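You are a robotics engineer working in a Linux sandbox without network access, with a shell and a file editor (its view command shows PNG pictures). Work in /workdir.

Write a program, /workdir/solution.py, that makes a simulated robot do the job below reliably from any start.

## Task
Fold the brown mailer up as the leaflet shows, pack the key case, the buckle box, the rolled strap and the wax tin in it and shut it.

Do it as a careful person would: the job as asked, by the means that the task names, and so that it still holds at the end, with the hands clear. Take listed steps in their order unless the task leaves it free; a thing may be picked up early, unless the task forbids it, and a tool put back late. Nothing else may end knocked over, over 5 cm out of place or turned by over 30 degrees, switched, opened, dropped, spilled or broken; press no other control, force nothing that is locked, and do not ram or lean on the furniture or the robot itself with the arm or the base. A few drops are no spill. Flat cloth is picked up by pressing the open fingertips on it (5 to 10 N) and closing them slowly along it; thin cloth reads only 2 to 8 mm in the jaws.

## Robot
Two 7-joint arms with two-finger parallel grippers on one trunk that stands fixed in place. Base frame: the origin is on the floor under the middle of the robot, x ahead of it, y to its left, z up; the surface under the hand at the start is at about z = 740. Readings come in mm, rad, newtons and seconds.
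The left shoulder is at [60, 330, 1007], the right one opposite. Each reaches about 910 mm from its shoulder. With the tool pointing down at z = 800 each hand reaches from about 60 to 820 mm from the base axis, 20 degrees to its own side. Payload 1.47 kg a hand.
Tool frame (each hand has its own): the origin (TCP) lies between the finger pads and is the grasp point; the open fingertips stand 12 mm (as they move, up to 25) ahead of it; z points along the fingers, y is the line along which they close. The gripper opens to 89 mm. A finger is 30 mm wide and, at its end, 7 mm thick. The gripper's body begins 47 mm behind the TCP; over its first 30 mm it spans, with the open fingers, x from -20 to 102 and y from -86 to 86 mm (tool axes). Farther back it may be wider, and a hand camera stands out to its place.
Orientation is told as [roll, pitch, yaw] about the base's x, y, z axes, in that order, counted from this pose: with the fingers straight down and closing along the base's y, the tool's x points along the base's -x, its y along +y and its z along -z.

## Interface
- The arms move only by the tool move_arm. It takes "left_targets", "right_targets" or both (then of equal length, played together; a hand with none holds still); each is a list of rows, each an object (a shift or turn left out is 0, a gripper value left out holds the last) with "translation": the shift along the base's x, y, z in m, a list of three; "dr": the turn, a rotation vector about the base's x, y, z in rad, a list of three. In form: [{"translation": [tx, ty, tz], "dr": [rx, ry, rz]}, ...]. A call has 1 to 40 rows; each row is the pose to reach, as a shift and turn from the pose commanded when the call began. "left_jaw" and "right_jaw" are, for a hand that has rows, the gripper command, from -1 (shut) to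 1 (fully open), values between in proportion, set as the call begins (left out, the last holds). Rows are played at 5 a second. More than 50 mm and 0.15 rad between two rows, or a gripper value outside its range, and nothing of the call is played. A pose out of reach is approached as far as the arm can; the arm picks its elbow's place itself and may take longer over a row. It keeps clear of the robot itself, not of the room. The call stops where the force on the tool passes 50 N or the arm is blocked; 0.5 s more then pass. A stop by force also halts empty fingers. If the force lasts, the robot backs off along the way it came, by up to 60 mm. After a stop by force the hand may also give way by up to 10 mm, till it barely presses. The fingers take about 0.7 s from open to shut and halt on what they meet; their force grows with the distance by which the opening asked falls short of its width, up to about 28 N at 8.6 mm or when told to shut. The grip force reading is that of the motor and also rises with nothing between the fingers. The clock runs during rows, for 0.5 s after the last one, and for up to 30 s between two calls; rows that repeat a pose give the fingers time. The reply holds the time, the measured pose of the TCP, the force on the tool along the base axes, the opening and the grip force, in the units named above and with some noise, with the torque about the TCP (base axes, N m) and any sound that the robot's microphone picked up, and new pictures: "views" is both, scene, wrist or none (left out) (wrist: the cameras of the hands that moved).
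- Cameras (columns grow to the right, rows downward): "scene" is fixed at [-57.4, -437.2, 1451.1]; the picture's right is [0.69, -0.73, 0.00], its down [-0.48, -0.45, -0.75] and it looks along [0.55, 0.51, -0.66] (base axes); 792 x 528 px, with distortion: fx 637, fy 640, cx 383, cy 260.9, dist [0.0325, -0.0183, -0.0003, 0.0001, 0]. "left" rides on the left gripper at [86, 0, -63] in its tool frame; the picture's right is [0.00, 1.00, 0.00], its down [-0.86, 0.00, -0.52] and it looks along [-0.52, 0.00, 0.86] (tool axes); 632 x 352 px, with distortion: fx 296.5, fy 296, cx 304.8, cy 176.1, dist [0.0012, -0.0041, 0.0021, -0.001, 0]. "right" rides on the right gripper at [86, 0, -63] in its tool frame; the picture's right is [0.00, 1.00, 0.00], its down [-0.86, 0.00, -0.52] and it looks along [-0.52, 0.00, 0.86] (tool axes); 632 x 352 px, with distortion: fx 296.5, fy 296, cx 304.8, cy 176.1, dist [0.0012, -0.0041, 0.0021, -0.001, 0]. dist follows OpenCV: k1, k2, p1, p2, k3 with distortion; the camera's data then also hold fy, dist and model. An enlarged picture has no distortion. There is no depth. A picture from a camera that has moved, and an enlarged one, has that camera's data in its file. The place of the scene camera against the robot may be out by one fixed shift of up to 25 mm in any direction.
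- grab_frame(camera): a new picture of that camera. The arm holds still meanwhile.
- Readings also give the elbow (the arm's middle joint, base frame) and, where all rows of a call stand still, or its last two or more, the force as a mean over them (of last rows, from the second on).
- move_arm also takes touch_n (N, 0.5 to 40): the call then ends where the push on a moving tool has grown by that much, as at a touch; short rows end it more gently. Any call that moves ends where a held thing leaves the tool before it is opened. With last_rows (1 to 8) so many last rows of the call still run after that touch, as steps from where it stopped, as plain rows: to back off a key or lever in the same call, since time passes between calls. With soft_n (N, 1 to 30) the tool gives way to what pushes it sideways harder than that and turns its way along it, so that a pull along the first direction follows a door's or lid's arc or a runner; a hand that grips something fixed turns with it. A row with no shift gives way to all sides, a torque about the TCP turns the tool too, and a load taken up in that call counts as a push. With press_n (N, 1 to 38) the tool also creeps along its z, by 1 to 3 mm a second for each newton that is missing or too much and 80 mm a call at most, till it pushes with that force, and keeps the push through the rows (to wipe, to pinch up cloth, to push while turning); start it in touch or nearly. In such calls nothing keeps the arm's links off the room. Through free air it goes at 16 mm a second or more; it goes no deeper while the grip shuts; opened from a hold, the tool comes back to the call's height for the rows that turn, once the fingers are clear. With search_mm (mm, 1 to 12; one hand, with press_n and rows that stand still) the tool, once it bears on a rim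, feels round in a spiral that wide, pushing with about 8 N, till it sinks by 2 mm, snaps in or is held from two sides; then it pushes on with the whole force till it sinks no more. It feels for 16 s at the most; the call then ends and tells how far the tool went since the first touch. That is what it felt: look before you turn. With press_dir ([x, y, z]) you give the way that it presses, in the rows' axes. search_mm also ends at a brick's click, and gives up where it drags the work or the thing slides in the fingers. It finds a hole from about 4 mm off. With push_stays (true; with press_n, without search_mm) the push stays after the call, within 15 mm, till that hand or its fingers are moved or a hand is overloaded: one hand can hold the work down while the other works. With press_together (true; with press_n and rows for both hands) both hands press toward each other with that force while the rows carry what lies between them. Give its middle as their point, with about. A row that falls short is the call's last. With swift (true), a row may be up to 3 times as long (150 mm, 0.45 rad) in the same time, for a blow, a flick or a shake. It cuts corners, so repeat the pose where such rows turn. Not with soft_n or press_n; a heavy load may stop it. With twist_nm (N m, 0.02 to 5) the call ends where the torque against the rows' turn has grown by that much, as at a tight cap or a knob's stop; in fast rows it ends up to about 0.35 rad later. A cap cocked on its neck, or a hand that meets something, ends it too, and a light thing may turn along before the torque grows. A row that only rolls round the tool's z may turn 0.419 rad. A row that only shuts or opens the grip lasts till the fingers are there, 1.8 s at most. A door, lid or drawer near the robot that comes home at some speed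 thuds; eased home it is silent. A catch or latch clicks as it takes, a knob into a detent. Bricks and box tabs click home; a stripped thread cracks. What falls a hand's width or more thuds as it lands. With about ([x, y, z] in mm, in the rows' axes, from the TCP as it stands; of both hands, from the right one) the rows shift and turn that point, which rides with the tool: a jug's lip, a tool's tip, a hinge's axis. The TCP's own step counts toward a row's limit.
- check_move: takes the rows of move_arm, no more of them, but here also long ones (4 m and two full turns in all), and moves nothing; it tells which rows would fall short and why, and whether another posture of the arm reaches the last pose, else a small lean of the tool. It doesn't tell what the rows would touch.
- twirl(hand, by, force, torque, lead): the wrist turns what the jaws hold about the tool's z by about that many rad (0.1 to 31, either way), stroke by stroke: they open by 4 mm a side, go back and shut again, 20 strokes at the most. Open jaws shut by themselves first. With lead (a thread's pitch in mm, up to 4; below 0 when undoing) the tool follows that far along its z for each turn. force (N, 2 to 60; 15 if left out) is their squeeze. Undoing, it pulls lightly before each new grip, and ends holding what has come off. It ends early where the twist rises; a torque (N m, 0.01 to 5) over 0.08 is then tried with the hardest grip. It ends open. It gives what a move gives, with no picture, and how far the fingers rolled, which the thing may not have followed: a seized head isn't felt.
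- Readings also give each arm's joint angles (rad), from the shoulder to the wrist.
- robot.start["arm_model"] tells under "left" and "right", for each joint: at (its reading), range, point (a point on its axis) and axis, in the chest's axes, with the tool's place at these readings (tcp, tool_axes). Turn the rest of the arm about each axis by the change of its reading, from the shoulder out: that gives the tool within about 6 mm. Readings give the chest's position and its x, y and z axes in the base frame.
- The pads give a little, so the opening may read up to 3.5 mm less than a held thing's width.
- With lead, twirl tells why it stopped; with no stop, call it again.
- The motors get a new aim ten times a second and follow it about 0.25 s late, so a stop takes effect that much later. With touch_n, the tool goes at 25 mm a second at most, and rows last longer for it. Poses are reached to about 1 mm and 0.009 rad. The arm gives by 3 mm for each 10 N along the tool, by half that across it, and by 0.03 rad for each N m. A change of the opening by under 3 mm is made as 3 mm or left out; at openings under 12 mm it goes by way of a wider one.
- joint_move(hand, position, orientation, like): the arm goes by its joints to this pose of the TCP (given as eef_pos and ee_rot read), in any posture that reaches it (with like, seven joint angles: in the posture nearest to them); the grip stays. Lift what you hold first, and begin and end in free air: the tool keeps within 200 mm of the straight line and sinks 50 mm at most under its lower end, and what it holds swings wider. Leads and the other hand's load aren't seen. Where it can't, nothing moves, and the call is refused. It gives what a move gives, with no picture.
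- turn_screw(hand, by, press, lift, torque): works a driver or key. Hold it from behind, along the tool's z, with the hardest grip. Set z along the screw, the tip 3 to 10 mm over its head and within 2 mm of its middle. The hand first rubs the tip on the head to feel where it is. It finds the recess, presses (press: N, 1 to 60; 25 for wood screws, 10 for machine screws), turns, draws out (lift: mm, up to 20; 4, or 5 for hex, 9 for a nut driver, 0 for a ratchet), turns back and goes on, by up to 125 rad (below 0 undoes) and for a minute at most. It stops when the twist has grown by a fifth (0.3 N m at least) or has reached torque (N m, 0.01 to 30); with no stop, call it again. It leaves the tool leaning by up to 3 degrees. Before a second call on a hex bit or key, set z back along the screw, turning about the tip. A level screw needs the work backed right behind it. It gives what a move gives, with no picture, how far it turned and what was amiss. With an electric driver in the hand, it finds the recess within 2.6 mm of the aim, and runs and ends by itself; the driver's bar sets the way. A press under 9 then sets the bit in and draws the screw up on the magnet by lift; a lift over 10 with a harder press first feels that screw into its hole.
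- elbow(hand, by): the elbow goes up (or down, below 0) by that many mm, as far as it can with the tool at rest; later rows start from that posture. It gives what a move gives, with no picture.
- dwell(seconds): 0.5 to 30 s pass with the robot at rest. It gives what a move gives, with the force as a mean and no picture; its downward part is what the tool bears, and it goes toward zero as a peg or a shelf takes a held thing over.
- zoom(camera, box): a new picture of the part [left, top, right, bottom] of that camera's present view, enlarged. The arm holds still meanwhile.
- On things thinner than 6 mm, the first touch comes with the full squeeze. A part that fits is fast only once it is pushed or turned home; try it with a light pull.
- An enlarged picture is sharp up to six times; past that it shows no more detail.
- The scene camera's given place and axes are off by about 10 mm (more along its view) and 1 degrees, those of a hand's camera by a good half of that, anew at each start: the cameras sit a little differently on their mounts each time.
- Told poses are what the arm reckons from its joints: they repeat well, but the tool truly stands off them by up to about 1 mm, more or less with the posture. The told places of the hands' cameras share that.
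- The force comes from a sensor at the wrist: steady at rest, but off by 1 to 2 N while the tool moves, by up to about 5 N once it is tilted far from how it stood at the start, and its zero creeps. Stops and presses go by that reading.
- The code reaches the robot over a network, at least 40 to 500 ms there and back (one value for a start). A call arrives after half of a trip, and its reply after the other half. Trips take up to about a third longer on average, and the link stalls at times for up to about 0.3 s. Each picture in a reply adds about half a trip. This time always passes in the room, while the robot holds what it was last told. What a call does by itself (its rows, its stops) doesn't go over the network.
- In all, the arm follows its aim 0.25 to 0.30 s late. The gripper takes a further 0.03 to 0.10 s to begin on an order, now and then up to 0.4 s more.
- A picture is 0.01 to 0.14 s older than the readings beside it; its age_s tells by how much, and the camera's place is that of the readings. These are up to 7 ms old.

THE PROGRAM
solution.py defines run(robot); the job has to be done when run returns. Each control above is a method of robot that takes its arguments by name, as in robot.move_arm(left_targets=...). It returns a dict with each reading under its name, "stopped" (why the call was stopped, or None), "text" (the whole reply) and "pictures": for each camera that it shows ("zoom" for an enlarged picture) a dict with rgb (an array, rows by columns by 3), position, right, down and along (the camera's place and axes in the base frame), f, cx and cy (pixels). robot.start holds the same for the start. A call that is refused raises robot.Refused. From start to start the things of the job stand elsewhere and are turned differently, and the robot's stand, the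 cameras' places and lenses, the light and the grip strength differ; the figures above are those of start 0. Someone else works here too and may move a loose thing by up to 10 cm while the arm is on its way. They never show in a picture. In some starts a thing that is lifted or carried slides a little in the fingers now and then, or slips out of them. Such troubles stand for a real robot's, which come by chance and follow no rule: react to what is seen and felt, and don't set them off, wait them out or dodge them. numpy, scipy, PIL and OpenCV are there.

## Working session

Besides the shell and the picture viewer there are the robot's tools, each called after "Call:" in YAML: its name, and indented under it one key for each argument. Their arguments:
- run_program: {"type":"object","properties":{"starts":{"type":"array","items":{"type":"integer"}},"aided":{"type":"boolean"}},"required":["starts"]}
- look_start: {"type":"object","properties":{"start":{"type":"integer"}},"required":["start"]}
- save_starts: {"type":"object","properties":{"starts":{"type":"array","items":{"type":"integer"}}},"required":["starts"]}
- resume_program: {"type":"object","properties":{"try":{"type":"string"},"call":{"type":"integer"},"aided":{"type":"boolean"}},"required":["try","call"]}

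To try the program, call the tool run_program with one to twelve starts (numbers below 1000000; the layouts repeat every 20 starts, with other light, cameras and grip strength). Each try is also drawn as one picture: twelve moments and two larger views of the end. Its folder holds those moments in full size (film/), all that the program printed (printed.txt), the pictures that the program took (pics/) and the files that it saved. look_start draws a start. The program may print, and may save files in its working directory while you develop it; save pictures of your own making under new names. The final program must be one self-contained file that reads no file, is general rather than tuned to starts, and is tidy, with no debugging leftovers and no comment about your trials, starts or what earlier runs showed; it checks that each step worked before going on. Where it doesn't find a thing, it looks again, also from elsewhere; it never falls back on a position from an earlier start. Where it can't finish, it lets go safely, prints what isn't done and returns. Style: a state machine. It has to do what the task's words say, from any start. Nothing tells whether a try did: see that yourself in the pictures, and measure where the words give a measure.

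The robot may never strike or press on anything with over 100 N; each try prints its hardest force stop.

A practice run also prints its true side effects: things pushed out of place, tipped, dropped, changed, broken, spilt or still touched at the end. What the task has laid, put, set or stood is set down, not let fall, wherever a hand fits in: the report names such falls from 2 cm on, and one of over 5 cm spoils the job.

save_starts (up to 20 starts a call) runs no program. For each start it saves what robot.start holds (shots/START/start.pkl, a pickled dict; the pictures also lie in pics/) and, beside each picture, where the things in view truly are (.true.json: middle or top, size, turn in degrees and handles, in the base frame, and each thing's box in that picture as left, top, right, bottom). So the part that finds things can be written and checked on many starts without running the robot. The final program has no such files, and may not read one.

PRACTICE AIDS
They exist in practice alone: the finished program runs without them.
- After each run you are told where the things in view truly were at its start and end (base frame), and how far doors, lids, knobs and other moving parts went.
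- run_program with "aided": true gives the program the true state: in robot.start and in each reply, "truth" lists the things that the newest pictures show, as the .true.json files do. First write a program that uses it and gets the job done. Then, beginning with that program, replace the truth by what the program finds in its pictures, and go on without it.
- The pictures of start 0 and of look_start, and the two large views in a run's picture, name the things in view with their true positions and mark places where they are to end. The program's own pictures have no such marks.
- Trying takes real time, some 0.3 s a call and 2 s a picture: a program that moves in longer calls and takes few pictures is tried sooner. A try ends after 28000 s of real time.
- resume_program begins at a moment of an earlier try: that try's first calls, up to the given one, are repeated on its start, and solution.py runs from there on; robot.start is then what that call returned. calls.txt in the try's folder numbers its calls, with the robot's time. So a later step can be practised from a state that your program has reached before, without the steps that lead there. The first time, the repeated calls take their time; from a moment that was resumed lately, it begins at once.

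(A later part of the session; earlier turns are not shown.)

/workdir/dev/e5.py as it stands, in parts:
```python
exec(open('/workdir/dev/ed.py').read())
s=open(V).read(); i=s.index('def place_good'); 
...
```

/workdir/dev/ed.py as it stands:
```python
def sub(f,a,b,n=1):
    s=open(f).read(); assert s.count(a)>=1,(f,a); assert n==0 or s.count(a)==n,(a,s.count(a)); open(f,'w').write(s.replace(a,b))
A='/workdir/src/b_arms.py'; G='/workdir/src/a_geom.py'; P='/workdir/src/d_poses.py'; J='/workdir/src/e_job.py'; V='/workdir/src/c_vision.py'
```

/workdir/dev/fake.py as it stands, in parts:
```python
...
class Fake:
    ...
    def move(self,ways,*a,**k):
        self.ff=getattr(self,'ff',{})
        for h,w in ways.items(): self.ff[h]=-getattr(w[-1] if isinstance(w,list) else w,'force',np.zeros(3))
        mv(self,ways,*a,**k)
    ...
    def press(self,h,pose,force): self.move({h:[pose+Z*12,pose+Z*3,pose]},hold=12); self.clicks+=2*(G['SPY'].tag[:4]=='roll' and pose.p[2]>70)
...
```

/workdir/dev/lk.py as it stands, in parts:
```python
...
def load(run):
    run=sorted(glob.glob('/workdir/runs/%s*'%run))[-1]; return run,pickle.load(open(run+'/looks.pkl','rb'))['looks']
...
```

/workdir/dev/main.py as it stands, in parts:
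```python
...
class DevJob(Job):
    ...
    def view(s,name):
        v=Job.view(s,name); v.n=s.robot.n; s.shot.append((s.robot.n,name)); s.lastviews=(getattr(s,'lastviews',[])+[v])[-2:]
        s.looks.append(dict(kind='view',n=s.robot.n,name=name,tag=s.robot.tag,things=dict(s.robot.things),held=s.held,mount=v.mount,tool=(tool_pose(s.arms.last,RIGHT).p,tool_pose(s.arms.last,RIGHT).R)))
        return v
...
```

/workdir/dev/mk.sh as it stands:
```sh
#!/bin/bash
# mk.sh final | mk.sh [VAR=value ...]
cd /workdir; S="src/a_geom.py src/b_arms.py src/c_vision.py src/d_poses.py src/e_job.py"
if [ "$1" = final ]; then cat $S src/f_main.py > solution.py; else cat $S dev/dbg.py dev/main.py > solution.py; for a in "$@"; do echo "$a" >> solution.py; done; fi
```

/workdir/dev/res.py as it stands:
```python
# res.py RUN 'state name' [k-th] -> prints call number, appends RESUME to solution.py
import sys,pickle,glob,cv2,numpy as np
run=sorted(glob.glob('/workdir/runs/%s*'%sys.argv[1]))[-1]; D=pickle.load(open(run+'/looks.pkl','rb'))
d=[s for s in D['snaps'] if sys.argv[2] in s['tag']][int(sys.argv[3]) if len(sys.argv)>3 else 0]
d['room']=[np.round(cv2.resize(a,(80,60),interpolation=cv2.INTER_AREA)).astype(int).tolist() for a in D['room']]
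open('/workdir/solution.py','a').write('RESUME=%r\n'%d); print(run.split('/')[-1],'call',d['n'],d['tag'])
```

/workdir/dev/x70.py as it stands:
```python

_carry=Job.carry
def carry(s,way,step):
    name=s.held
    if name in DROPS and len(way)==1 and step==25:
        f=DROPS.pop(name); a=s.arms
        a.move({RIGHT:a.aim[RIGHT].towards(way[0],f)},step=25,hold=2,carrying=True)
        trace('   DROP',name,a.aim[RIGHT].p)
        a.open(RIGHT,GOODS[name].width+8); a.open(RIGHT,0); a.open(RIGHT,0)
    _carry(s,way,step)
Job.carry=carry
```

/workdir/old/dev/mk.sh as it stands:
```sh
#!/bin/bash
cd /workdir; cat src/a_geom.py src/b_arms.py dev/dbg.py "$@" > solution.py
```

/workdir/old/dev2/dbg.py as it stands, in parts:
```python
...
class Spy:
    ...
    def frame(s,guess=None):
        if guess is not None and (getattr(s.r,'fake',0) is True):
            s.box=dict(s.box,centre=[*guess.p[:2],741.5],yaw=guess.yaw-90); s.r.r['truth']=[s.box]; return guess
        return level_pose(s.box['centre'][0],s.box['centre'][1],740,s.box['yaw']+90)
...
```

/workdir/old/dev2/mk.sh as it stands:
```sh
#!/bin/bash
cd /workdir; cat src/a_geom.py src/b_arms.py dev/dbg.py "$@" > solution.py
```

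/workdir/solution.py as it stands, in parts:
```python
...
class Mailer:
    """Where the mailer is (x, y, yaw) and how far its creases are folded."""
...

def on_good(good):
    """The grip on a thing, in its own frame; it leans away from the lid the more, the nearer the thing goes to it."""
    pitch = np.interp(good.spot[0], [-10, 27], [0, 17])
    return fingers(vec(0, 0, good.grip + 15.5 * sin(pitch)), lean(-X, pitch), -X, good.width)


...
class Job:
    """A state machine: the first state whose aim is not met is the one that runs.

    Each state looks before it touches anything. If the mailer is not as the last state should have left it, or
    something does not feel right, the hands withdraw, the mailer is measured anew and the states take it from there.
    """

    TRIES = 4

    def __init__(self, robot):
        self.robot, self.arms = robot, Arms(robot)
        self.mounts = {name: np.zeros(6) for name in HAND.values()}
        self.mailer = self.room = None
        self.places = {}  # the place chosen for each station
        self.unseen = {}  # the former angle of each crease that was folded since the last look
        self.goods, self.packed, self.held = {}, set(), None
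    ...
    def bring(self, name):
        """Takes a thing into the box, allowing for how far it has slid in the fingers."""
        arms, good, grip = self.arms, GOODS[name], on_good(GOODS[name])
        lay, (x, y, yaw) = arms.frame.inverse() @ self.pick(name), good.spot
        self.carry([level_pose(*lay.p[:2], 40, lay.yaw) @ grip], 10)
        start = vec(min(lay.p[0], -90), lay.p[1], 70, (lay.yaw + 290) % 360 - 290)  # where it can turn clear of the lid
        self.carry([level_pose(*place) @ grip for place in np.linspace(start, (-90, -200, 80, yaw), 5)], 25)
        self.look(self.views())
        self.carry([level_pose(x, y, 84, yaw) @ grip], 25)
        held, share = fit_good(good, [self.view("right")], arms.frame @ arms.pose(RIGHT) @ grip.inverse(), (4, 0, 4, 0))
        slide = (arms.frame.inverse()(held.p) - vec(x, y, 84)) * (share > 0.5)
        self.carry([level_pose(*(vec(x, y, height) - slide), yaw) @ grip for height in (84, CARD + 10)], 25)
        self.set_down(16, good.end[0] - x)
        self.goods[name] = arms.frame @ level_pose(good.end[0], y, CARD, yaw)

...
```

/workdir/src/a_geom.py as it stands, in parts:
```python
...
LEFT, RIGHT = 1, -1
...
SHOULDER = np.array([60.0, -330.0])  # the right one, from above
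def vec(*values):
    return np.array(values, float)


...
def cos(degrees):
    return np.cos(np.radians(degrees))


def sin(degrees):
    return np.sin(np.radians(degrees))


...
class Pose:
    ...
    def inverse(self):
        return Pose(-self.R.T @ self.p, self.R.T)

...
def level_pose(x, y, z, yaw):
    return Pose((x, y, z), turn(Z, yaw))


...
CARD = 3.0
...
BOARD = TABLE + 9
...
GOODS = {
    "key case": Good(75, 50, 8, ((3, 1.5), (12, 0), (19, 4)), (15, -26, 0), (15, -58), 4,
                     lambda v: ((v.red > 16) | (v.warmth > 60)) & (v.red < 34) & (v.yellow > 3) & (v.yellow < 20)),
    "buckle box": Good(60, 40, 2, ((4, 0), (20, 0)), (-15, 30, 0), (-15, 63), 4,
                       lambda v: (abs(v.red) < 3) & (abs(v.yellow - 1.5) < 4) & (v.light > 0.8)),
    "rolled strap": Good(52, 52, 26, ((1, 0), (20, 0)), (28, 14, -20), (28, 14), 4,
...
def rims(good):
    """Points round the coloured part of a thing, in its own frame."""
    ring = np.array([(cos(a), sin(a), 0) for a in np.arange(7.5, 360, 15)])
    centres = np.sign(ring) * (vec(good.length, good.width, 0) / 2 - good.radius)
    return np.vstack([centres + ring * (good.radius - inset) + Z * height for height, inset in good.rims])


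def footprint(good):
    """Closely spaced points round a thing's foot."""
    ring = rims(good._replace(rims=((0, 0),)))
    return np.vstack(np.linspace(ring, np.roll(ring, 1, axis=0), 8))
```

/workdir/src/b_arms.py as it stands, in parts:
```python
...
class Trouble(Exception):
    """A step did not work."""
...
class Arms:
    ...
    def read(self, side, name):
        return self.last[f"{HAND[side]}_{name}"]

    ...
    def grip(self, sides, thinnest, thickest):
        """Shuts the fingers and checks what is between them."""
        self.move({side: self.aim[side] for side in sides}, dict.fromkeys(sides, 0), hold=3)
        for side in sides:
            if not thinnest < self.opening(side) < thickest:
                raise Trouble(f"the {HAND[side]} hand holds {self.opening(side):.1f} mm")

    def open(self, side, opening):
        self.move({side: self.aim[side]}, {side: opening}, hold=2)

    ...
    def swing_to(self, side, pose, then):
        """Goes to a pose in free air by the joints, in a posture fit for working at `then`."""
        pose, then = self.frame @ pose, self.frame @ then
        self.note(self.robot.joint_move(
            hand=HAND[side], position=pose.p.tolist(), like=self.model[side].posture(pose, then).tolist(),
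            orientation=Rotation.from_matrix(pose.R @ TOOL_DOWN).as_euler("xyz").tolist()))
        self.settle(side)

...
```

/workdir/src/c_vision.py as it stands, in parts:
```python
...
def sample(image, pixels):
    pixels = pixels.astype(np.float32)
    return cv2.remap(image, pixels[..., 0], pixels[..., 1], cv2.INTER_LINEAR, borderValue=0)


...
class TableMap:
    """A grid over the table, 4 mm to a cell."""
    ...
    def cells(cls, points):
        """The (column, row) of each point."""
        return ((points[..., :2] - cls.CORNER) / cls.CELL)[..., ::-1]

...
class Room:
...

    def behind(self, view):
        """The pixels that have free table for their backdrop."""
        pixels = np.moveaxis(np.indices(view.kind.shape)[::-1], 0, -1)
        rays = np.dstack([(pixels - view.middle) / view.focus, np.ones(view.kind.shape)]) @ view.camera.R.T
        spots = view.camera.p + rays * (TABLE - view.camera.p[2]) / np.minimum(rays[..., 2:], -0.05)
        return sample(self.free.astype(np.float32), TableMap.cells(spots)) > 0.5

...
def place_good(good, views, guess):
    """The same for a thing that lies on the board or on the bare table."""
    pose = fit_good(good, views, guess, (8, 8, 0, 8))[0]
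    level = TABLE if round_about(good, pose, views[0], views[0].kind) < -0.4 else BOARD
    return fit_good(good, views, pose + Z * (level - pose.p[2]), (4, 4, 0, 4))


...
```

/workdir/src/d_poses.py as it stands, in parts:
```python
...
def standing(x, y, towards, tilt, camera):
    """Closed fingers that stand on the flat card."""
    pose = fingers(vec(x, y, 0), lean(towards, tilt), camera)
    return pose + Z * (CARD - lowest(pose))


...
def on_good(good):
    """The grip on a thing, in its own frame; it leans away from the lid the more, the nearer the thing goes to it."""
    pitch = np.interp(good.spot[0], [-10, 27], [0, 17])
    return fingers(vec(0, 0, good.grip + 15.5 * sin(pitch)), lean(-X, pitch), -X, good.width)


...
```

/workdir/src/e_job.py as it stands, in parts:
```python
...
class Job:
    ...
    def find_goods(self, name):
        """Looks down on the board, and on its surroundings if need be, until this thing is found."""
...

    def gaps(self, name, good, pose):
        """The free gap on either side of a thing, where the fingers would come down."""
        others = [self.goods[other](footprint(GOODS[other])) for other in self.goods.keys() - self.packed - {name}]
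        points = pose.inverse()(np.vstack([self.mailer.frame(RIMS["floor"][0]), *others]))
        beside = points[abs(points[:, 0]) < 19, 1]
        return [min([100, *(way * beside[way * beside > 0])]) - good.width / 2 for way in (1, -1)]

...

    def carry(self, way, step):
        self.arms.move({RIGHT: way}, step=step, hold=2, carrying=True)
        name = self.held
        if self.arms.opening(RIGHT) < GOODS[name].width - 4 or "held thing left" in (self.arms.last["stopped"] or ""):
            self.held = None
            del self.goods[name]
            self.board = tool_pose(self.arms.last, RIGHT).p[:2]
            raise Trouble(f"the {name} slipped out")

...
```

```bash
cd /workdir && cat dev/reach.py; python3 - <<'EOF'
import pickle,numpy as np
s=pickle.load(open('shots/0/start.pkl','rb')); print(np.round(s['arm_model']['right']['range'],2))
EOF
sed -n 1,200p dev/view.py | head -70
```

```text
import glob,pickle
for f in 'a_geom b_arms c_vision d_poses'.split(): exec(open(f'/workdir/src/{f}.py').read())
exec(open('/workdir/dev/view.py').read().split("if __name__")[0].split('\n',3)[3])
np.set_printoptions(precision=1,suppress=True,linewidth=200)
_S=pickle.load(open('/workdir/shots/0/start.pkl','rb')); _m=ArmModel(_S,RIGHT)
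def wrist_len(q4):
    q=_m.at.copy(); q[3]=q4; moved=Pose()
    for i in range(4):
        R=Rotation.from_rotvec(_m.axes[i]*(q-_m.at)[i]).as_matrix(); moved=moved@Pose(_m.points[i]-R@_m.points[i],R)
    return np.linalg.norm(moved(_m.points[4])-_m.points[0])
_z=_m.tool.R[:,2]; _d=_m.tool.p-_m.points[5]; ALONG=_d@_z; OFF=np.linalg.norm(_d-ALONG*_z); LMAX=wrist_len(0.33)
def margin(T,side):
    c=T.p-T.R[:,2]*ALONG-vec(60,side*330,1007); a=c@T.R[:,2]; r=np.linalg.norm(c-a*T.R[:,2])
    return LMAX-np.hypot(a,r-OFF)
[[-3.05  3.05]
 [-2.02  2.06]
 [-3.05  3.05]
 [-0.05  3.16]
 [-3.05  3.05]
 [-1.66  3.11]
 [-3.05  3.05]]
import sys,glob,pickle
from PIL import Image
exec(open('/workdir/src/a_geom.py').read()); exec(open('/workdir/dev/dbg.py').read())
def boxmesh(lo,hi,T=Pose()):
    c=np.array([[x,y,z] for x in(lo[0],hi[0]) for y in(lo[1],hi[1]) for z in(lo[2],hi[2])],float)
    return [T(c[list(f)]) for f in((0,1,3,2),(4,6,7,5),(0,4,5,1),(2,3,7,6),(0,2,6,4),(1,5,7,3))]
def bar(a,b,hx,hy):
    z=unit(b-a); y=unit(np.cross(z,X)) if abs(z[0])<.9 else Y; x=np.cross(y,z)
    return (vec(-hx,-hy,0),vec(hx,hy,np.linalg.norm(b-a)),Pose(a,np.column_stack([x,y,z])))
def handboxes(w):
    t=tip_reach(w); B={}
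    ky=np.interp(w,[0,30,60,89],[46,62,74,80]); kz=np.interp(w,[0,30,60,89],[-52,-57,-65,-78])
    for s in(1,-1):
        f=lambda a,b:(min(s*a,s*b),max(s*a,s*b))
        y=f(w/2,w/2+7); B['plate%d'%s]=(vec(-15.5,y[0],t-42),vec(15.5,y[1],t),Pose())
        y=f(w/2+7,w/2+13); B['rib%d'%s]=(vec(-8.5,y[0],t-46),vec(8.5,y[1],t-8),Pose())
        B['link%d'%s]=bar(vec(0,s*(w/2+9),t-46),vec(0,s*ky,kz),9,8)
        B['knuck%d'%s]=bar(vec(0,s*ky,kz+5),vec(0,s*35,-88),9,8)
        B['inlink%d'%s]=bar(vec(0,s*(w/2+9),t-46),vec(0,s*20,-72),17,7)
    B['palm']=(vec(-22,-30,-80),vec(22,30,-50),Pose())
    B['body']=(vec(-37,-48,-150),vec(37,48,-80),Pose())
    B['blackbox']=(vec(-60,-25,-140),vec(-30,25,-80),Pose())
    B['camera']=bar(vec(86,0,-63),vec(99,0,-85),21,21)
    B['bracket']=bar(vec(90,0,-85),vec(35,0,-125),10,10)
    B['wrist']=(vec(-42,-42,-300),vec(42,42,-150),Pose())
    return B
def panelpts(name,ang,d=4):
    o=np.array(PANELS[name][3],float); lo=o.min(0); hi=o.max(0)
    G=np.stack(np.meshgrid(np.arange(lo[0],hi[0],d),np.arange(lo[1],hi[1],d)),-1).reshape(-1,2)
    G=G[[cv2.pointPolygonTest(o.astype(np.float32),tuple(map(float,g)),False)>=0 for g in G]]
    E=np.concatenate([np.linspace(a,b,int(np.linalg.norm(b-a)/2)+2) for a,b in zip(o,np.roll(o,-1,0))])
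    P=np.concatenate([G,E]); return np.c_[P,np.full(len(P),1.5)]
_pp={}
def sdf(P,b):
    q=b[2].inverse()(P); d=np.abs(q-(b[0]+b[1])/2)-(b[1]-b[0])/2
    return np.linalg.norm(np.maximum(d,0),axis=1)+np.minimum(d.max(1),0)
def near(T,w,ang,lim=8):
    out=[]; B=handboxes(w); Ti=T.inverse()
    for n in PANELS:
        if n not in _pp: _pp[n]=panelpts(n,ang)
        P=(Ti@folded(n,ang))(_pp[n]); ds={k:sdf(P,b).min()-1.5 for k,b in B.items()}
        for k,d in ds.items():
            if d<lim: out.append((round(d,1),k,n))
    for k,b in B.items():
        z=min(f[:,2].min() for f in boxmesh(b[0],b[1],T@b[2]))
        if z<lim: out.append((round(z,1),k,'table'))
    return sorted(out)
def handgap(T1,w1,T2,w2):
    best=(1e9,)
    for k,b in handboxes(w1).items():
        g=np.stack(np.meshgrid(*[np.linspace(b[0][i],b[1][i],5) for i in range(3)]),-1).reshape(-1,3); P=(T2.inverse()@T1@b[2])(g)
        for k2,b2 in handboxes(w2).items(): best=min(best,(round(sdf(P,b2).min(),1),k,k2))
    return best
def render(ang,hands,views=('front','side','top'),S=420,s=1.0,at=(0,0,80),floor=Pose(),items=()):
    F=[]
    for n,(p,_,_,o) in PANELS.items():
        T=floor@folded(n,ang); o=np.array(o,float); col=(200,160,110) if 'ear' not in n else (225,140,80)
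        if 'inner' in n or 'top' in n: col=(215,195,110)
        for z in(0,3): F.append((T(np.c_[o,np.full(len(o),z)]),col))
        for a,b in zip(o,np.roll(o,-1,0)): F.append((T([[*a,0],[*b,0],[*b,3],[*a,3]]),(120,90,50)))
    for T,w,col in hands:
        for k,b in handboxes(w).items(): F+=[(f,col) for f in boxmesh(b[0],b[1],T@b[2])]
    for T,sz in items: F+=[(f,(220,60,60)) for f in boxmesh(-sz/2,sz/2,T)]
    out=[]
    for v in views:
        r,u={'front':(-Y,Z),'side':(X,Z),'top':(-Y,X),'iso':(unit(vec(.6,-.8,0)),unit(vec(.45,.34,.8))),'iso2':(unit(vec(-.6,-.8,0)),unit(vec(.45,-.34,.8)))}[v]; u=unit(u-(u@r)*r); d=np.cross(u,r)
        im=np.full((S,S,3),245,np.uint8); zb=np.full((S,S),1e9)
        for P,col in F:
            q=P-np.array(at,float); uv=np.c_[S/2+s*q@r,S/2-s*q@u]; dep=q@d
            n=np.cross(P-P.mean(0),np.roll(P,-1,0)-P.mean(0)).sum(0); n/=np.linalg.norm(n)+1e-9
```

```bash
cd /workdir && cp -r src src_bak_1740 && python3 - <<'EOF'
exec(open('/workdir/dev/ed.py').read())
s=open(J).read()
a=s.index("    def gaps(self"); b=s.index("    def carry(self")
new='''    def leeway(self, name, pose):
        """The hand's room at a thing: from the thing's sides to the other goods, and from its own bulk to the mailer."""
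        gaps = []
        for other in self.goods.keys() - self.packed - {name}:
            x, y, _ = abs((pose.inverse() @ self.goods[other])(footprint(GOODS[other]))).T
            gaps += list(y[x < 19] - GOODS[name].width / 2)
        bulk = (self.mailer.frame.inverse() @ pose)([(-100, 0, 0), (-50, 0, 0), (0, 40, 0), (0, -40, 0)])[:, :2]
        for middle, half in (((0, 0), (66, 104)), ((75, 0), (35, 165))):  # round the box, and round its lid
            gaps += list(np.linalg.norm(np.maximum(abs(bulk - middle) - half, 0), axis=1) - 14)
        return min(gaps)

    def facing(self, name, pose):
        """Of the poses that a thing looks the same in, the one that leaves the hand most room and suits the wrist."""
        easy = np.degrees(np.arctan2(*(pose.p[:2] - SHOULDER)[::-1])) - 112
        circular = GOODS[name].length == GOODS[name].width
        yaws = pose.yaw + np.arange(-360, 361, 15 if circular else 180)

        def merit(yaw):
            return min(25, self.leeway(name, level_pose(*pose.p, yaw))) - abs(yaw - easy - 75 * circular) / 100

        return level_pose(*pose.p, max(yaws[abs(yaws - easy) < 135], key=merit))

    def make_room(self, name, pose):
        """Draws a thing, with the fingertips on its top, to the nearest spot where the hand has room to grip it."""
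        arms, on_table = self.arms, pose.p[2] < BOARD - 1

        def merit(shift):
            free = self.room.around(pose.p + shift) - 25 if on_table else 23
            return min(23, free, self.leeway(name, self.facing(name, pose + shift))) - np.linalg.norm(shift) / 15

        shift = max((far * vec(cos(a), sin(a), 0) for far in range(10, 170 if on_table else 50, 10)
                     for a in range(0, 360, 30)), key=merit) @ arms.frame.R
        x, y, z = arms.frame.inverse()(pose.p + Z * GOODS[name].rims[-1][0])
        top = standing(x + 6, y, -X, 20, Y) + Z * (z - CARD)
        arms.swing_to(RIGHT, top + Z * 110, top)
        arms.move({RIGHT: top + Z * 30}, {RIGHT: 0}, hold=1)
        arms.press(RIGHT, top, -Z * 6)
        arms.move({RIGHT: arms.aim[RIGHT] + shift}, step=5, hold=2)
        arms.move({RIGHT: [top + shift + Z * height for height in (5, 110)]}, step=20)

    def take(self, name, pose):
        """Looks closely at a thing and grips it. Returns its pose, or None if it is not there or is hemmed in."""
        arms, good, views = self.arms, GOODS[name], []

        def hand(height):
            return arms.frame.inverse() @ pose @ on_good(good) + Z * height

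        arms.swing_to(RIGHT, hand(130), hand(0))
        for height in (90, 32):
            arms.move({RIGHT: hand(height)}, {RIGHT: good.width + 20}, hold=2)
            views.append(self.view("right"))
            pose, share = place_good(good, views, pose)
            if share < 0.7 or (gap := self.leeway(name, pose)) < 16:
                return None
        arms.move({RIGHT: hand(28)}, {RIGHT: good.width + 2 * np.clip(gap - 15, 3.5, 10)}, hold=1)
        arms.move({RIGHT: hand(0)}, step=5, hold=1, touch_n=6)
        if arms.pose(RIGHT).p[2] > hand(6.5).p[2]:
            del self.goods[name]
            raise Trouble(f"the fingers found no room round the {name}")
        arms.grip([RIGHT], good.width - 4, good.width + 3)
        self.held = name
        return pose

    def pick(self, name):
        """Grips a thing across its width, once the hand has room for that. Returns where it lay."""
        for attempt in range(5):
            if attempt:
                self.find_goods(name)
            pose = self.facing(name, self.goods[name])
            if self.leeway(name, pose) < 18:
                self.make_room(name, pose)
            elif pose := self.take(name, pose):
                return pose
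        raise Trouble(f"the {name} could not be gripped")

'''
open(J,'w').write(s[:a]+new+s[b:])
sub(V,'''    def behind(self, view):''','''    def around(self, point):
        """How far the table is free round a point."""
        return sample(self.clear, TableMap.cells(point)[None, None])[0, 0]

    def behind(self, view):''')
EOF
cat dev/fake.py | head -90; cat dev/lay.py | head -20
```

```text
import sys,pickle,json,glob,os
G={}; exec(open('/workdir/solution.py').read(),G); globals().update({k:v for k,v in G.items() if k[:2]!='__'})
COL={'key case':(220,125,85),'buckle box':(220,220,215),'rolled strap':(205,55,78),'wax tin':(55,140,85)}
class Fake:
    class Refused(Exception): pass
    def __init__(s,n):
        s.start=pickle.load(open(f'/workdir/shots/{n}/start.pkl','rb')); D={}
        for f in glob.glob(f'/workdir/shots/{n}/pics/*.true.json'):
            for t in json.load(open(f))['things']: D[t['name']]=t
        s.D=D; s.r=dict(s.start); s.pic=s.r.pop('pictures'); b=D['brown mailer']; s.blank=Mailer((*b['centre'][:2],b['yaw']+90),dict.fromkeys(PANELS,0.))
        s.goods={k:level_pose(*D[k]['centre'][:2],749,D[k]['yaw']) if k in D else level_pose(420+90*i,-300,749,0) for i,k in enumerate(GOODS)}
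        s.m={h:ArmModel(s.start,h) for h in HAND}; s.q={h:np.array(s.r[HAND[h]+'_joint angles']) for h in HAND}
        s.cmd={h:tool_pose(s.r,h) for h in HAND}; s.trace=[]; s.snaps=[]
    def reply(s,text=''):
        for h in HAND:
            n=HAND[h]; s.r[n+'_eef_pos']=s.cmd[h].p.tolist(); s.r[n+'_ee_rot']=Rotation.from_matrix(s.cmd[h].R@TOOL_DOWN).as_euler('xyz').tolist(); s.r[n+'_joint angles']=s.q[h].tolist()
        s.r['text']=text; return dict(s.r)
    def ik(s,h,goal):
        m=s.m[h]; q=s.q[h]
        for i in range(25):
            t,J=m.forward(q); e=np.append((goal.p-t.p)/300,Rotation.from_matrix(goal.R@t.R.T).as_rotvec())
            if np.linalg.norm(e)<1e-3: break
            d=J.T@np.linalg.solve(J@J.T+1e-3*np.eye(6),e); q=np.clip(q+d*min(1,.2/np.abs(d).max()),m.range[:,0],m.range[:,1])
        s.q[h]=q; return 300*np.linalg.norm(e)
    def move_arm(s,**k):
        text=''; P={h:[s.cmd[h]] for h in HAND}; spy=G['SPY']; j=spy.job
        for h in HAND:
            rows=k.get(HAND[h]+'_targets')
            if not rows: continue
            assert len(rows)<=40; p0=s.cmd[h]; prev=p0; n=len(rows)
            if HAND[h]+'_jaw' in k:
                w=(k[HAND[h]+'_jaw']+1)*44.5
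                if w==0: w=GOODS[spy.tag[9:]].width if spy.tag[:4]=='pack' else 9.5 if spy.tag[:4]=='roll' and HAND[h] in spy.tag and s.cmd[h].p[2]<810 else 3 if spy.tag[:8] in('place it','fold the','lift the') and 'ears' not in spy.tag else 0
                s.r[HAND[h]+'_gripper_width']=w
            for i,r in enumerate(rows):
                g=Pose(p0.p+1000*np.array(r['translation']),Rotation.from_rotvec(r['dr']).as_matrix()@p0.R)
                assert np.linalg.norm(g.p-prev.p)<=50 and Rotation.from_matrix(g.R@prev.R.T).magnitude()<=.15,(i,g.p-prev.p,Rotation.from_matrix(g.R@prev.R.T).magnitude()); prev=g
                P[h].append(g); e=s.ik(h,g); s.trace.append((h,s.q[h].copy(),spy.tag,g))
                if e>3 and not text: text=f"{HAND[h]} arm out of reach row {i} by {e:.0f} q={np.round(s.q[h],2).tolist()}"
            s.cmd[h]=prev
        s.r['t']+=n*.2+.7
        F=j.arms.frame.inverse()
        for i in range(1,n+1): s.snaps.append((spy.n,spy.tag,i,dict(j.mailer.angles) if j.mailer else {},dict(j.unseen),[(F@P[h][min(i,len(P[h])-1)],s.r[HAND[h]+'_gripper_width']) for h in HAND]))
        return s.reply(text)
    def joint_move(s,hand,position,orientation,like):
        h=LEFT if hand=='left' else RIGHT; q0=s.q[h]; s.q[h]=np.array(like); s.cmd[h]=Pose(position,Rotation.from_euler('xyz',orientation).as_matrix()@TOOL_DOWN); e=s.ik(h,s.cmd[h]); s.r['t']+=1.5+np.abs(q0-s.q[h]).max()
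        s.trace.append((h,s.q[h].copy(),G['SPY'].tag,s.cmd[h]))
        return s.reply(f'{hand} arm out of reach {e:.0f}' if e>3 else '')
    def dwell(s,seconds): s.r['t']+=seconds; return s.reply()
    def grab_frame(s,camera):
        p=dict(s.pic[camera]); j=G['SPY'].job; s.r['t']+=.3
        if camera!='scene':
            T=s.cmd[LEFT if camera=='left' else RIGHT]; A=T.R@turn(Y,-31.2)
            p.update(position=T(vec(86,0,-63)),right=A[:,1],down=-A[:,0],along=A[:,2])
            v=View(camera,p); im=np.zeros_like(p['rgb']); im[:]=(66,94,78)
            if 'spares board' in s.D:
                b=s.D['spares board']; im[v.cover([v.project(level_pose(*b['centre'][:2],749,b['yaw'])([(90,95,0),(-90,95,0),(-90,-95,0),(90,-95,0)]))])>0]=(185,156,114)
            im[(j.mailer or s.blank).cover(v)>0]=(170,143,107)
            for k,g in GOODS.items():
                T=j.goods[k] if k in j.packed else s.cmd[RIGHT]@on_good(g).inverse() if j.held==k else s.goods[k]
                im[v.cover([cv2.convexHull(v.project(T(rims(g))).astype(np.float32))[:,0]])>0]=COL[k]
            p['rgb']=im
        return dict(pictures={camera:p})
def patch():
    def bearing(self,side,pose,force): p=Pose(pose.p,pose.R); p.force=force; return p
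    Arms.bearing=bearing; mv=Arms.move
    def move(self,ways,*a,**k):
        self.ff=getattr(self,'ff',{})
        for h,w in ways.items(): self.ff[h]=-getattr(w[-1] if isinstance(w,list) else w,'force',np.zeros(3))
        mv(self,ways,*a,**k)
    Arms.move=move; Arms.force=lambda self,h:self.ff.get(h,np.zeros(3))
    def press(self,h,pose,force): self.move({h:[pose+Z*12,pose+Z*3,pose]},hold=12); self.clicks+=2*(G['SPY'].tag[:4]=='roll' and pose.p[2]>70)
    Arms.press=press
if __name__=='__main__':
    d='/workdir/fake/'+sys.argv[1]; os.makedirs(d,exist_ok=True); os.chdir(d); open('trace.txt','w'); patch()
    f=Fake(int(sys.argv[1])); G['run'](f)
    pickle.dump([(n,t,i,a,u,[((T.p,T.R),w) for T,w in H]) for n,t,i,a,u,H in f.snaps],open('snaps.pkl','wb'))
    for h in HAND:
        Q=np.array([q for k,q,*_ in f.trace if k==h]); print(HAND[h],'min',np.round(Q.min(0),1).tolist(),'max',np.round(Q.max(0),1).tolist())
exec(open('/workdir/dev/vis.py').read())
ims=[]
for n in range(20):
    st=pickle.load(open(f'shots/{n}/start.pkl','rb')); p=st['pictures']['scene']; v=View('scene',p)
    D={}
    for f in glob.glob(f'shots/{n}/pics/*.true.json'):
        for t in json.load(open(f))['things']: D[t['name']]=t
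    s=3.6; xs=np.arange(1000,120,-s); ys=np.arange(620,-480,-s)
    P=np.stack([*np.meshgrid(xs,ys,indexing='ij'),np.full((len(xs),len(ys)),740.)],-1)
    im=sample(p['rgb'],v.project(P)).copy()
    def px(q): return np.round(np.stack([(620-q[...,1])/s,(1000-q[...,0])/s],-1)).astype(np.int32)
    m=Mailer((440,215,18),{})
    for k,T in m.panels.items(): cv2.polylines(im,[px(T(FACES[k][0]))],True,(0,0,255),1)
    b=D['brown mailer']; cv2.putText(im,f"{n}: {b['centre'][0]:.0f},{b['centre'][1]:.0f},{b['yaw']+90:.0f}",(3,14),0,.45,(255,255,0),1)
    ims.append(im)
    if n<2: print([ (k,t.get('centre'),t.get('size')) for k,t in D.items() if 'mailer' not in k])
Image.fromarray(np.vstack([np.hstack(ims[i:i+5]) for i in range(0,20,5)])).save('pics/v.png')
```

```bash
cd /workdir && dev/mk.sh final && cat > dev/t60.py <<'EOF'
import glob,json,time
exec(open('/workdir/solution.py').read())
for n in range(20):
    D={}
    for f in glob.glob(f'shots/{n}/pics/*.true.json'):
        for t in json.load(open(f))['things']: D[t['name']]=t
    j=Job.__new__(Job); j.packed=set(); j.mailer=Mailer((500,140,22),{})
    j.goods={k:level_pose(*D[k]['centre'][:2],749,D[k]['yaw']) for k in GOODS if k in D}
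    out=[]
    for k in list(j.goods):
        p=j.facing(k,j.goods[k]); out.append((round(j.leeway(k,p)),round(p.yaw),np.round(j.mailer.frame.inverse()(p.p)[:2]).astype(int).tolist())); j.packed.add(k)
    print(n,out)
EOF
python3 dev/t60.py
```

```text
0 [(47, -54, [-181, -310]), (249, -54, [-271, -331]), (42, -39, [-247, -424]), (243, -39, [-156, -408])]
1 [(47, -20, [-37, -413]), (130, -20, [25, -346]), (45, -20, [-47, -281]), (183, -20, [-113, -346])]
2 [(47, -54, [-314, -405]), (245, -54, [-225, -384]), (207, -24, [-249, -290]), (287, -24, [-340, -307])]
3 [(46, -40, [-159, -379]), (144, -40, [-77, -339]), (106, -10, [-122, -253]), (179, -25, [-206, -290])]
4 [(47, 13, [-318, -197]), (248, -167, [-334, -288]), (209, -17, [-239, -303]), (140, -2, [-219, -213])]
5 [(47, -16, [-232, -198]), (227, -16, [-291, -270]), (43, -31, [-215, -329]), (126, -16, [-153, -261])]
6 [(47, -171, [-34, -445]), (144, -171, [-11, -356]), (53, -21, [-106, -334]), (248, -36, [-133, -422])]
7 [(46, -159, [-66, -335]), (66, -159, [-63, -243]), (112, -9, [-160, -241]), (200, -24, [-167, -334])]
8 [(47, -87, [-148, -260]), (125, -87, [-234, -228]), (241, -27, [-267, -319]), (227, -27, [-182, -356])]
9 [(47, -135, [-98, -269]), (26, -135, [-131, -183]), (147, 0, [-221, -220]), (185, -15, [-190, -308])]
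10 [(47, -84, [-152, -329]), (108, -84, [-64, -356]), (72, -9, [-38, -263]), (87, -9, [-125, -232])]
11 [(47, -98, [-179, -327]), (139, -98, [-101, -375]), (103, -23, [-53, -290]), (95, -8, [-129, -239])]
12 [(47, -13, [-215, -195]), (209, -13, [-269, -269]), (42, -28, [-189, -324]), (109, -13, [-132, -252])]
13 [(47, -173, [-166, -266]), (227, -173, [-191, -354]), (201, -23, [-97, -379]), (113, -23, [-68, -292])]
14 [(46, -166, [-65, -313]), (58, -166, [-51, -223]), (42, -1, [-147, -210]), (167, -16, [-165, -300])]
15 [(47, -162, [-195, -357]), (152, -162, [-186, -266]), (51, -12, [-282, -258]), (282, -27, [-295, -349])]
16 [(47, -84, [-191, -327]), (196, -84, [-278, -299]), (325, -39, [-306, -393]), (294, -39, [-219, -425])]
17 [(47, -10, [-201, -168]), (182, -10, [-252, -244]), (43, -25, [-170, -297]), (75, -10, [-116, -222])]
18 [(8, -109, [-140, -200]), (64, -109, [-209, -139]), (188, -4, [-271, -213]), (169, -19, [-206, -277])]
19 [(48, -127, [-21, -380]), (72, -127, [-67, -300]), (211, -22, [-150, -350]), (246, -37, [-108, -432])]
```

```bash
cd /workdir && python3 - <<'EOF'
exec(open('/workdir/dev/ed.py').read())
sub(P,'''def on_good(good):''','''def easy_yaw(point):
    """The yaw of a thing at this point of the table at which gripping it leaves the wrist in the middle of its range."""
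    return np.degrees(np.arctan2(*(point[:2] - SHOULDER)[::-1])) - 112


def on_good(good):''')
sub(J,'''        easy = np.degrees(np.arctan2(*(pose.p[:2] - SHOULDER)[::-1])) - 112
        circular = GOODS[name].length == GOODS[name].width
''','''        easy, circular = easy_yaw(pose.p), GOODS[name].length == GOODS[name].width
''')
sub(J,"yaws[abs(yaws - easy) < 135]","yaws[abs(yaws - easy) < 155]")
sub(J,"return min(25, self.leeway(name, level_pose(*pose.p, yaw))) -","return min(23, self.leeway(name, level_pose(*pose.p, yaw))) -")
sub(J,'''        start = vec(min(lay.p[0], -90), lay.p[1], 70, (lay.yaw + 290) % 360 - 290)  # where it can turn clear of the lid
''','''        easy = easy_yaw(arms.frame(lay.p)) - arms.frame.yaw
        start = vec(min(lay.p[0], -90), lay.p[1], 70, easy + (lay.yaw - easy + 180) % 360 - 180)  # clear of the lid
''')
sub(J,"TRIES = 4","TRIES = 5")
EOF
dev/mk.sh final && python3 dev/t60.py | sed -n '10p;19p'; dev/mk.sh; OMP_NUM_THREADS=1 python3 dev/fake.py 18 | tail; grep -c . fake/18/trace.txt; grep SHORT fake/18/trace.txt | head
dev/mk.sh "STOP='fold the wings in'" GIVEUP=9 "DROPS={'key case':0.3,'buckle box':0.35,'rolled strap':0.27,'wax tin':0.4}" && python3 dev/res.py 072_start105 'pack the key' 1 && cat dev/x70.py >> solution.py
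```

```text
9 [(47, -135, [-98, -269]), (26, -135, [-131, -183]), (147, 0, [-221, -220]), (185, -15, [-190, -308])]
18 [(47, 71, [-140, -200]), (64, -109, [-209, -139]), (188, -4, [-271, -213]), (169, -19, [-206, -277])]
end check the box call 507 t 1020 shorts [(353, 'pack the key case'), (356, 'pack the key case'), (362, 'pack the key case'), (363, 'pack the key case'), (364, 'pack the key case'), (365, 'pack the key case'), (366, 'pack the buckle box')]
left min [-0.9, -1.0, -0.6, 1.3, -0.8, -0.1, -1.8] max [0.8, 0.8, 1.3, 3.1, 1.7, 1.5, 2.3]
right min [-0.1, -0.7, -1.9, 1.1, -0.9, -0.4, -3.0] max [1.9, 1.6, 0.4, 3.0, 1.6, 1.8, 3.1]
149
072_start105 call 397 pack the key case
```

Call:
resume_program:
  try: "072_start105"
  call: 397
  aided: true

```text
start 105: the program ran to its end; ended at 1442 s after 412 calls; force stops 0; side effects: spares buckles was dropped, not set down; buckle box was let fall 7 cm into its place; picture: runs/076_start105/film.png
truly, at the start (base frame, mm): brown mailer middle [415.0, 307.0, 741.0], turned -131.0 degrees; key case middle [359.0, -131.0, 758.0], turned -16.0 degrees; brown mailer inside top [418.0, 304.0, 743.0], turned -131.0 degrees; buckle box middle [331.0, -219.0, 759.0], turned -16.0 degrees; rolled strap middle [424.0, -246.0, 759.0], turned -16.0 degrees; wax tin middle [456.0, -160.0, 758.0], turned -16.0 degrees; spares board middle [386.0, -193.0, 744.0], turned -16.0 degrees; brown mailer right back ear middle [402.0, 148.0, 741.0], turned to 0.0 degrees (shut 90.0, open 0.0); brown mailer back wall middle [487.0, 244.0, 741.0], turned to -0.0 degrees (shut 90.0, open 0.0); brown mailer right lid wing middle [484.0, 95.0, 741.0], turned to 0.0 degrees (shut 90.0, open 0.0); brown mailer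 right outer wall middle [327.0, 204.0, 741.0], turned to 0.0 degrees (shut 90.0, open 0.0); brown mailer right wall top middle [304.0, 178.0, 741.0], turned to 0.0 degrees (shut 90.0, open 0.0); brown mailer lid middle [558.0, 183.0, 741.0], turned to 0.0 degrees (shut 90.0, open 0.0); brown mailer right inner wall middle [282.0, 152.0, 741.0], turned to 0.0 degrees (shut 90.0, open 0.0); brown mailer right front ear middle [259.0, 271.0, 741.0], turned to -0.0 degrees (shut 90.0, open 0.0); brown mailer tuck flap middle [627.0, 124.0, 741.0], turned to -0.0 degrees (shut 90.0, open 0.0)
truly, at the end (base frame, mm): brown mailer middle [501.0, 148.0, 741.0], turned -68.0 degrees; key case middle [538.0, 102.0, 752.0], turned 22.0 degrees; brown mailer inside top [505.0, 149.0, 743.0], turned -68.0 degrees; buckle box middle [467.0, -21.0, 760.0], turned 35.0 degrees; rolled strap middle [424.0, -246.0, 759.0], turned -16.0 degrees; wax tin middle [456.0, -160.0, 758.0], turned -16.0 degrees; brown mailer right wall top middle [538.0, 55.0, 804.0], turned to 90.5 degrees (shut 90.0, open 0.0); brown mailer right front ear middle [505.0, 42.0, 772.0], turned to 89.6 degrees (shut 90.0, open 0.0); brown mailer right lid wing middle [610.0, 67.0, 868.0], turned to 0.0 degrees (shut 90.0, open 0.0); brown mailer right outer wall middle [540.0, 52.0, 773.0], turned to 89.6 degrees (shut 90.0, open 0.0); brown mailer right inner wall middle [537.0, 59.0, 773.0], turned to 88.8 degrees (shut 90.0, open 0.0); brown mailer right back ear middle [571.0, 69.0, 772.0], turned to 89.6 degrees (shut 90.0, open 0.0); brown mailer front wall middle [441.0, 124.0, 773.0], turned to 89.4 degrees (shut 90.0, open 0.0); brown mailer left lid wing middle [523.0, 281.0, 868.0], turned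 to 1.0 degrees (shut 90.0, open 0.0); brown mailer lid middle [566.0, 174.0, 867.0], turned to -4.9 degrees (shut 90.0, open 0.0); brown mailer tuck flap middle [575.0, 178.0, 956.0], turned to -1.2 degrees (shut 90.0, open 0.0)
truly, parts that move: brown mailer right back ear turns from 90 (shut) to 0 (open) degrees: 0 at the start, 0 to 89.6 on the way, 89.6 at the end; brown mailer back wall turns from 90 (shut) to 0 (open) degrees: -0 at the start, -0 to 89.4 on the way, 89.4 at the end; brown mailer right lid wing turns from 90 (shut) to 0 (open) degrees: 0 at the start, 0 to 0 on the way, 0 at the end; brown mailer right outer wall turns from 90 (shut) to 0 (open) degrees: 0 at the start, 0 to 89.6 on the way, 89.6 at the end; brown mailer right wall top turns from 90 (shut) to 0 (open) degrees: 0 at the start, 0 to 90.6 on the way, 90.5 at the end; brown mailer lid turns from 90 (shut) to 0 (open) degrees: 0 at the start, -4.9 to 0 on the way, -4.9 at the end; brown mailer right inner wall turns from 90 (shut) to 0 (open) degrees: 0 at the start, 0 to 88.8 on the way, 88.8 at the end; brown mailer right front ear turns from 90 (shut) to 0 (open) degrees: -0 at the start, -0 to 89.6 on the way, 89.6 at the end
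[419] pack the key case: the key case slipped out
[486] pack the buckle box: the buckle box slipped out
[572] pack the buckle box: the buckle box could not be gripped
[650] pack the buckle box: the buckle box could not be gripped
[728] pack the buckle box: the buckle box could not be gripped
[806] pack the buckle box: the buckle box could not be gripped
Not done: pack the buckle box, pack the rolled strap, pack the wax tin, check the goods, fold the wings in, fold the tuck, shut the lid, check the box
end pack the buckle box call 809 t 1442 shorts []
```

```bash
cd /workdir && cut -c1-170 runs/076_start105/trace.txt | sed -n '14,95p'; grep -A3 -B1 "^35[0-9]\|^36[0-6]" fake/18/trace.txt | cut -c1-200 | head -20
```

```text
417 t818 L[1 0 1]w0 R[-1 0 0]w0 (500,149,-0) 22/0 
!!  Trouble('the key case slipped out')
== recover at call 419 t821
427 t835 L[0 -0 1]w0 R[-1 -0 0]w0 (500,149,-0) 22/0 LI=89
   measure [499.3 150.   22. ] misfit 0.003 2.2s err [-0.7  1.   0. ] {'lid': (-1, -5)}
== pack the key case at call 429 t836
431 t842 L[1 0 1]w0 R[-1 0 0]w89 (500,149,-0) 22/0 
436 t854 L[1 -0 1]w0 R[-1 0 0]w0 (500,149,-0) 22/0 
438 t856 L[0 -0 1]w0 R[-1 0 4]w0 (500,149,-0) 22/0 
439 t858 L[0 0 1]w0 R[-2 1 7]w0 (500,149,-0) 22/0 
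   MOVED key case [498.0, -9.0, 749.0] -> [498.0, -46.0, 749.0] 18.0 0
440 t860 L[1 0 1]w0 R[0 3 7]w0 (500,149,-0) 22/0 
441 t862 L[0 0 1]w0 R[-1 1 0]w0 (500,149,-0) 22/0 
442 t864 L[0 0 1]w0 R[-1 0 0]w89 (500,149,-0) 22/0 
447 t872 L[1 0 1]w0 R[-1 0 0]w70 (500,149,-0) 22/0 
   good key case [498.5 -48.5 740. ] 18.0 share 0.99 moved [0. 0. 0.] err [1.5 0.5 0.5] -0.0
   good key case [498.5 -48.5 740. ] 18.0 share 0.93 moved [0. 0. 0.] err [1.5 0.5 0.5] -0.0
453 t879 L[0 0 1]w0 R[-1 0 0]w50 (500,149,-0) 22/0 
   look [499.9 149.9  22.2] misfit 0.002 0.3s err [-0.1  0.9  0.2] 
   good key case [521.1 130.4 825.4] 22.3 share 0.92 moved [-2.3 -1.   2. ] err [-0.8  0.4  1.9] 0.3
461 t891 L[0 0 1]w0 R[-1 0 0]w50 (500,149,-0) 22/0  STOP stopped in row 8 (right hand): the force on the tool changed by as much as was asked; the 
462 t893 L[0 -0 1]w0 R[-1 0 0]w55 (500,149,-0) 22/0 
464 t899 L[0 -0 0]w0 R[-1 0 0]w16 (500,149,-0) 22/0 
   MOVED key case [525.0, 131.0, 752.0] -> [538.0, 102.0, 752.0] 22.0 0
466 t904 L[0 0 1]w0 R[-1 0 0]w16 (501,148,-0) 22/0 
== pack the buckle box at call 467 t906
471 t913 L[1 0 1]w0 R[-0 0 -0]w60 (501,148,-0) 22/0 
   good buckle box [ 331.4 -218.9  749. ] -16.0 share 1.02 moved [0.3 0.2 0. ] err [0.4 0.1 0. ] -0.0
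   good buckle box [ 330.4 -218.6  749. ] -16.0 share 0.99 moved [0. 0. 0.] err [-0.6  0.4  0. ] -0.0
477 t920 L[1 0 1]w0 R[-1 0 -0]w40 (501,148,-0) 22/0 
   look [500.6 148.5  22.2] misfit 0.002 0.3s err [-0.4  0.5  0.2] {'lid': (-1, -5)}
   DROP buckle box [ -63.9 -118.5  109.6]
483 t930 L[0 0 1]w0 R[-1 0 -0]w48 (501,148,-0) 22/0 
484 t932 L[0 0 1]w0 R[-1 0 0]w0 (501,148,-0) 22/0 
!!  Trouble('the buckle box slipped out')
== recover at call 486 t936
   measure [500.1 148.3  22.1] misfit 0.003 2.1s err [-0.9  0.3  0.1] {'lid': (0, -5)}
== pack the buckle box at call 496 t953
498 t958 L[0 0 1]w0 R[-1 0 0]w89 (501,148,-0) 22/0 
499 t963 L[0 0 1]w0 R[-1 -0 -0]w89 (501,148,-0) 22/0 LFE=90
503 t968 L[0 0 1]w0 R[-1 0 0]w0 (501,148,-0) 22/0 
504 t970 L[1 0 1]w0 R[-7 -2 23]w0 (501,148,-0) 22/0 
505 t971 L[1 0 1]w0 R[-11 -4 34]w0 (501,148,-0) 22/0 
506 t972 L[0 0 1]w0 R[-8 -2 30]w0 (501,148,-0) 22/0 
   MOVED buckle box [505.0, 2.0, 760.0] -> [476.0, -14.0, 760.0] 36.0 90
507 t975 L[0 0 1]w0 R[4 1 25]w0 (501,148,-0) 22/0 
   MOVED buckle box [476.0, -14.0, 760.0] -> [467.0, -21.0, 760.0] 35.0 90
508 t977 L[0 0 1]w0 R[-1 0 0]w0 (501,148,-0) 22/0 
509 t978 L[0 0 0]w0 R[-1 0 0]w89 (501,148,-0) 22/0 
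523 t1000 L[0 0 1]w0 R[-1 -0 -0]w60 (501,148,-0) 22/0 
   good buckle box [477.6 -20.1 740. ] 33.0 share 0.17 moved [0. 0. 0.] err [ 10.6   0.9 -10. ] -2.0
525 t1002 L[0 0 1]w0 R[-1 -0 0]w89 (501,148,-0) 22/0 
532 t1016 L[0 1 1]w0 R[-1 -1 1]w89 (501,148,-0) 22/0 LBE=90
539 t1024 L[0 0 1]w0 R[-1 0 0]w60 (501,148,-0) 22/0 
   good buckle box [473.2 -12.7 740. ] 24.0 share 0.20 moved [0. 0. 0.] err [  6.2   8.3 -10. ] -11.0
541 t1026 L[0 1 1]w0 R[-1 -0 0]w89 (501,148,-0) 22/0 
555 t1047 L[0 1 0]w0 R[-1 0 -0]w60 (501,148,-0) 22/0 
   good buckle box [473.  -12.1 740. ] 55.0 share 0.25 moved [0. 0. 0.] err [  6.    8.9 -10. ] 20.0
557 t1049 L[0 1 0]w0 R[-1 -0 0]w89 (501,148,-0) 22/0 
571 t1076 L[0 1 0]w0 R[-1 0 -1]w60 (501,148,-0) 22/0 
   good buckle box [472.7 -13.4 740. ] 54.5 share 0.24 moved [0. 0. 0.] err [  5.7   7.6 -10. ] 19.5
!!  Trouble('the buckle box could not be gripped')
== recover at call 572 t1076
   measure [499.9 148.2  22. ] misfit 0.003 3.3s err [-1.1  0.2  0. ] {'lid': (-1, -5)}
== pack the buckle box at call 582 t1087
   good buckle box [474.4 -14.  740. ] 50.5 share 0.24 moved [0. 0. 0.] err [  7.4   7.  -10. ] 15.5
587 t1097 L[0 1 0]w0 R[-1 -0 -0]w89 (501,148,-0) 22/0 
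601 t1120 L[0 1 1]w0 R[-1 0 -0]w60 (501,148,-0) 22/0 
   good buckle box [473.8 -13.9 740. ] 19.2 share 0.21 moved [0. 0. 0.] err [  6.8   7.1 -10. ] -15.8
603 t1122 L[0 1 1]w0 R[-1 0 0]w89 (501,148,-0) 22/0 
617 t1145 L[1 1 0]w0 R[-1 0 -0]w60 (501,148,-0) 22/0 
   good buckle box [477.4 -18.5 740. ] 40.7 share 0.20 moved [0.6 0.5 0. ] err [ 10.4   2.5 -10. ] 5.7
619 t1147 L[1 1 0]w0 R[-1 0 0]w89 (501,148,-0) 22/0 
633 t1170 L[1 1 0]w0 R[-0 0 -1]w60 (501,148,-0) 22/0 
   good buckle box [475.6 -13.7 740. ] 51.5 share 0.22 moved [-0.4 -1.3  0. ] err [  8.6   7.3 -10. ] 16.5
635 t1172 L[1 1 0]w0 R[-1 0 -0]w89 (501,148,-0) 22/0 
649 t1195 L[1 1 0]w0 R[-1 0 -0]w60 (501,148,-0) 22/0 
   good buckle box [470.2 -15.3 740. ] 57.5 share 0.25 moved [0. 0. 0.] err [  3.2   5.7 -10. ] 22.5
!!  Trouble('the buckle box could not be gripped')
== recover at call 650 t1195
   measure [500.1 148.4  22.1] misfit 0.003 3.5s err [-0.9  0.4  0.1] 
== pack the buckle box at call 660 t1206
   good key case [445.3 -97.6 749. ] 70.8 share 1.00 moved [0.1 0.2 0. ]
351 t704 L[0 0 0]w0 R[0 0 0]w50  
353 t710 L[0 0 0]w0 R[0 0 0]w50   right arm out of reach row 12 by 28 q=[0.88, 0.14, -0.33, 2.32, 0.07, 0.49, 3.05]
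   look [500.  150.4  21.8] misfit 0.002 0.4s
356 t713 L[0 0 0]w0 R[0 0 0]w50   right arm out of reach row 8 by 4 q=[1.6, 0.98, -1.13, 1.54, 0.94, 1.03, 3.05]
   good key case [524.  132.  824.2] 21.8 share 1.00 moved [0.5 0.2 0.2]
360 t720 L[0 0 0]w0 R[0 0 0]w55  
362 t727 L[0 0 0]w0 R[0 0 0]w16   right arm out of reach row 1 by 3 q=[1.8, 1.02, -1.3, 1.64, 1.04, 1.11, 3.05]
363 t729 L[0 0 0]w0 R[0 0 0]w16   right arm out of reach row 0 by 464 q=[1.71, 1.55, -1.59, 1.43, 1.58, 1.38, 3.05]
364 t732 L[0 0 0]w0 R[0 0 0]w16   right arm out of reach row 0 by 461 q=[1.71, 1.55, -1.53, 1.44, 1.57, 1.32, 3.05]
365 t733 L[0 0 0]w0 R[0 0 0]w16   right arm out of reach row 0 by 439 q=[1.71, 1.53, -1.51, 1.52, 1.57, 1.31, 3.05]
== pack the buckle box at call 365 t733
366 t736 L[0 0 0]w0 R[0 0 0]w16   right arm out of reach row 0 by 444 q=[1.69, 1.51, -1.74, 1.48, 1.56, 1.53, 3.05]
369 t744 L[0 0 0]w0 R[0 0 0]w60  
   good buckle box [357.6 -67.2 749. ] -109.5 share 1.02 moved [0. 0. 0.]
   good buckle box [357.7 -67.  749. ] -109.5 share 1.00 moved [0.1 0.2 0. ]
```

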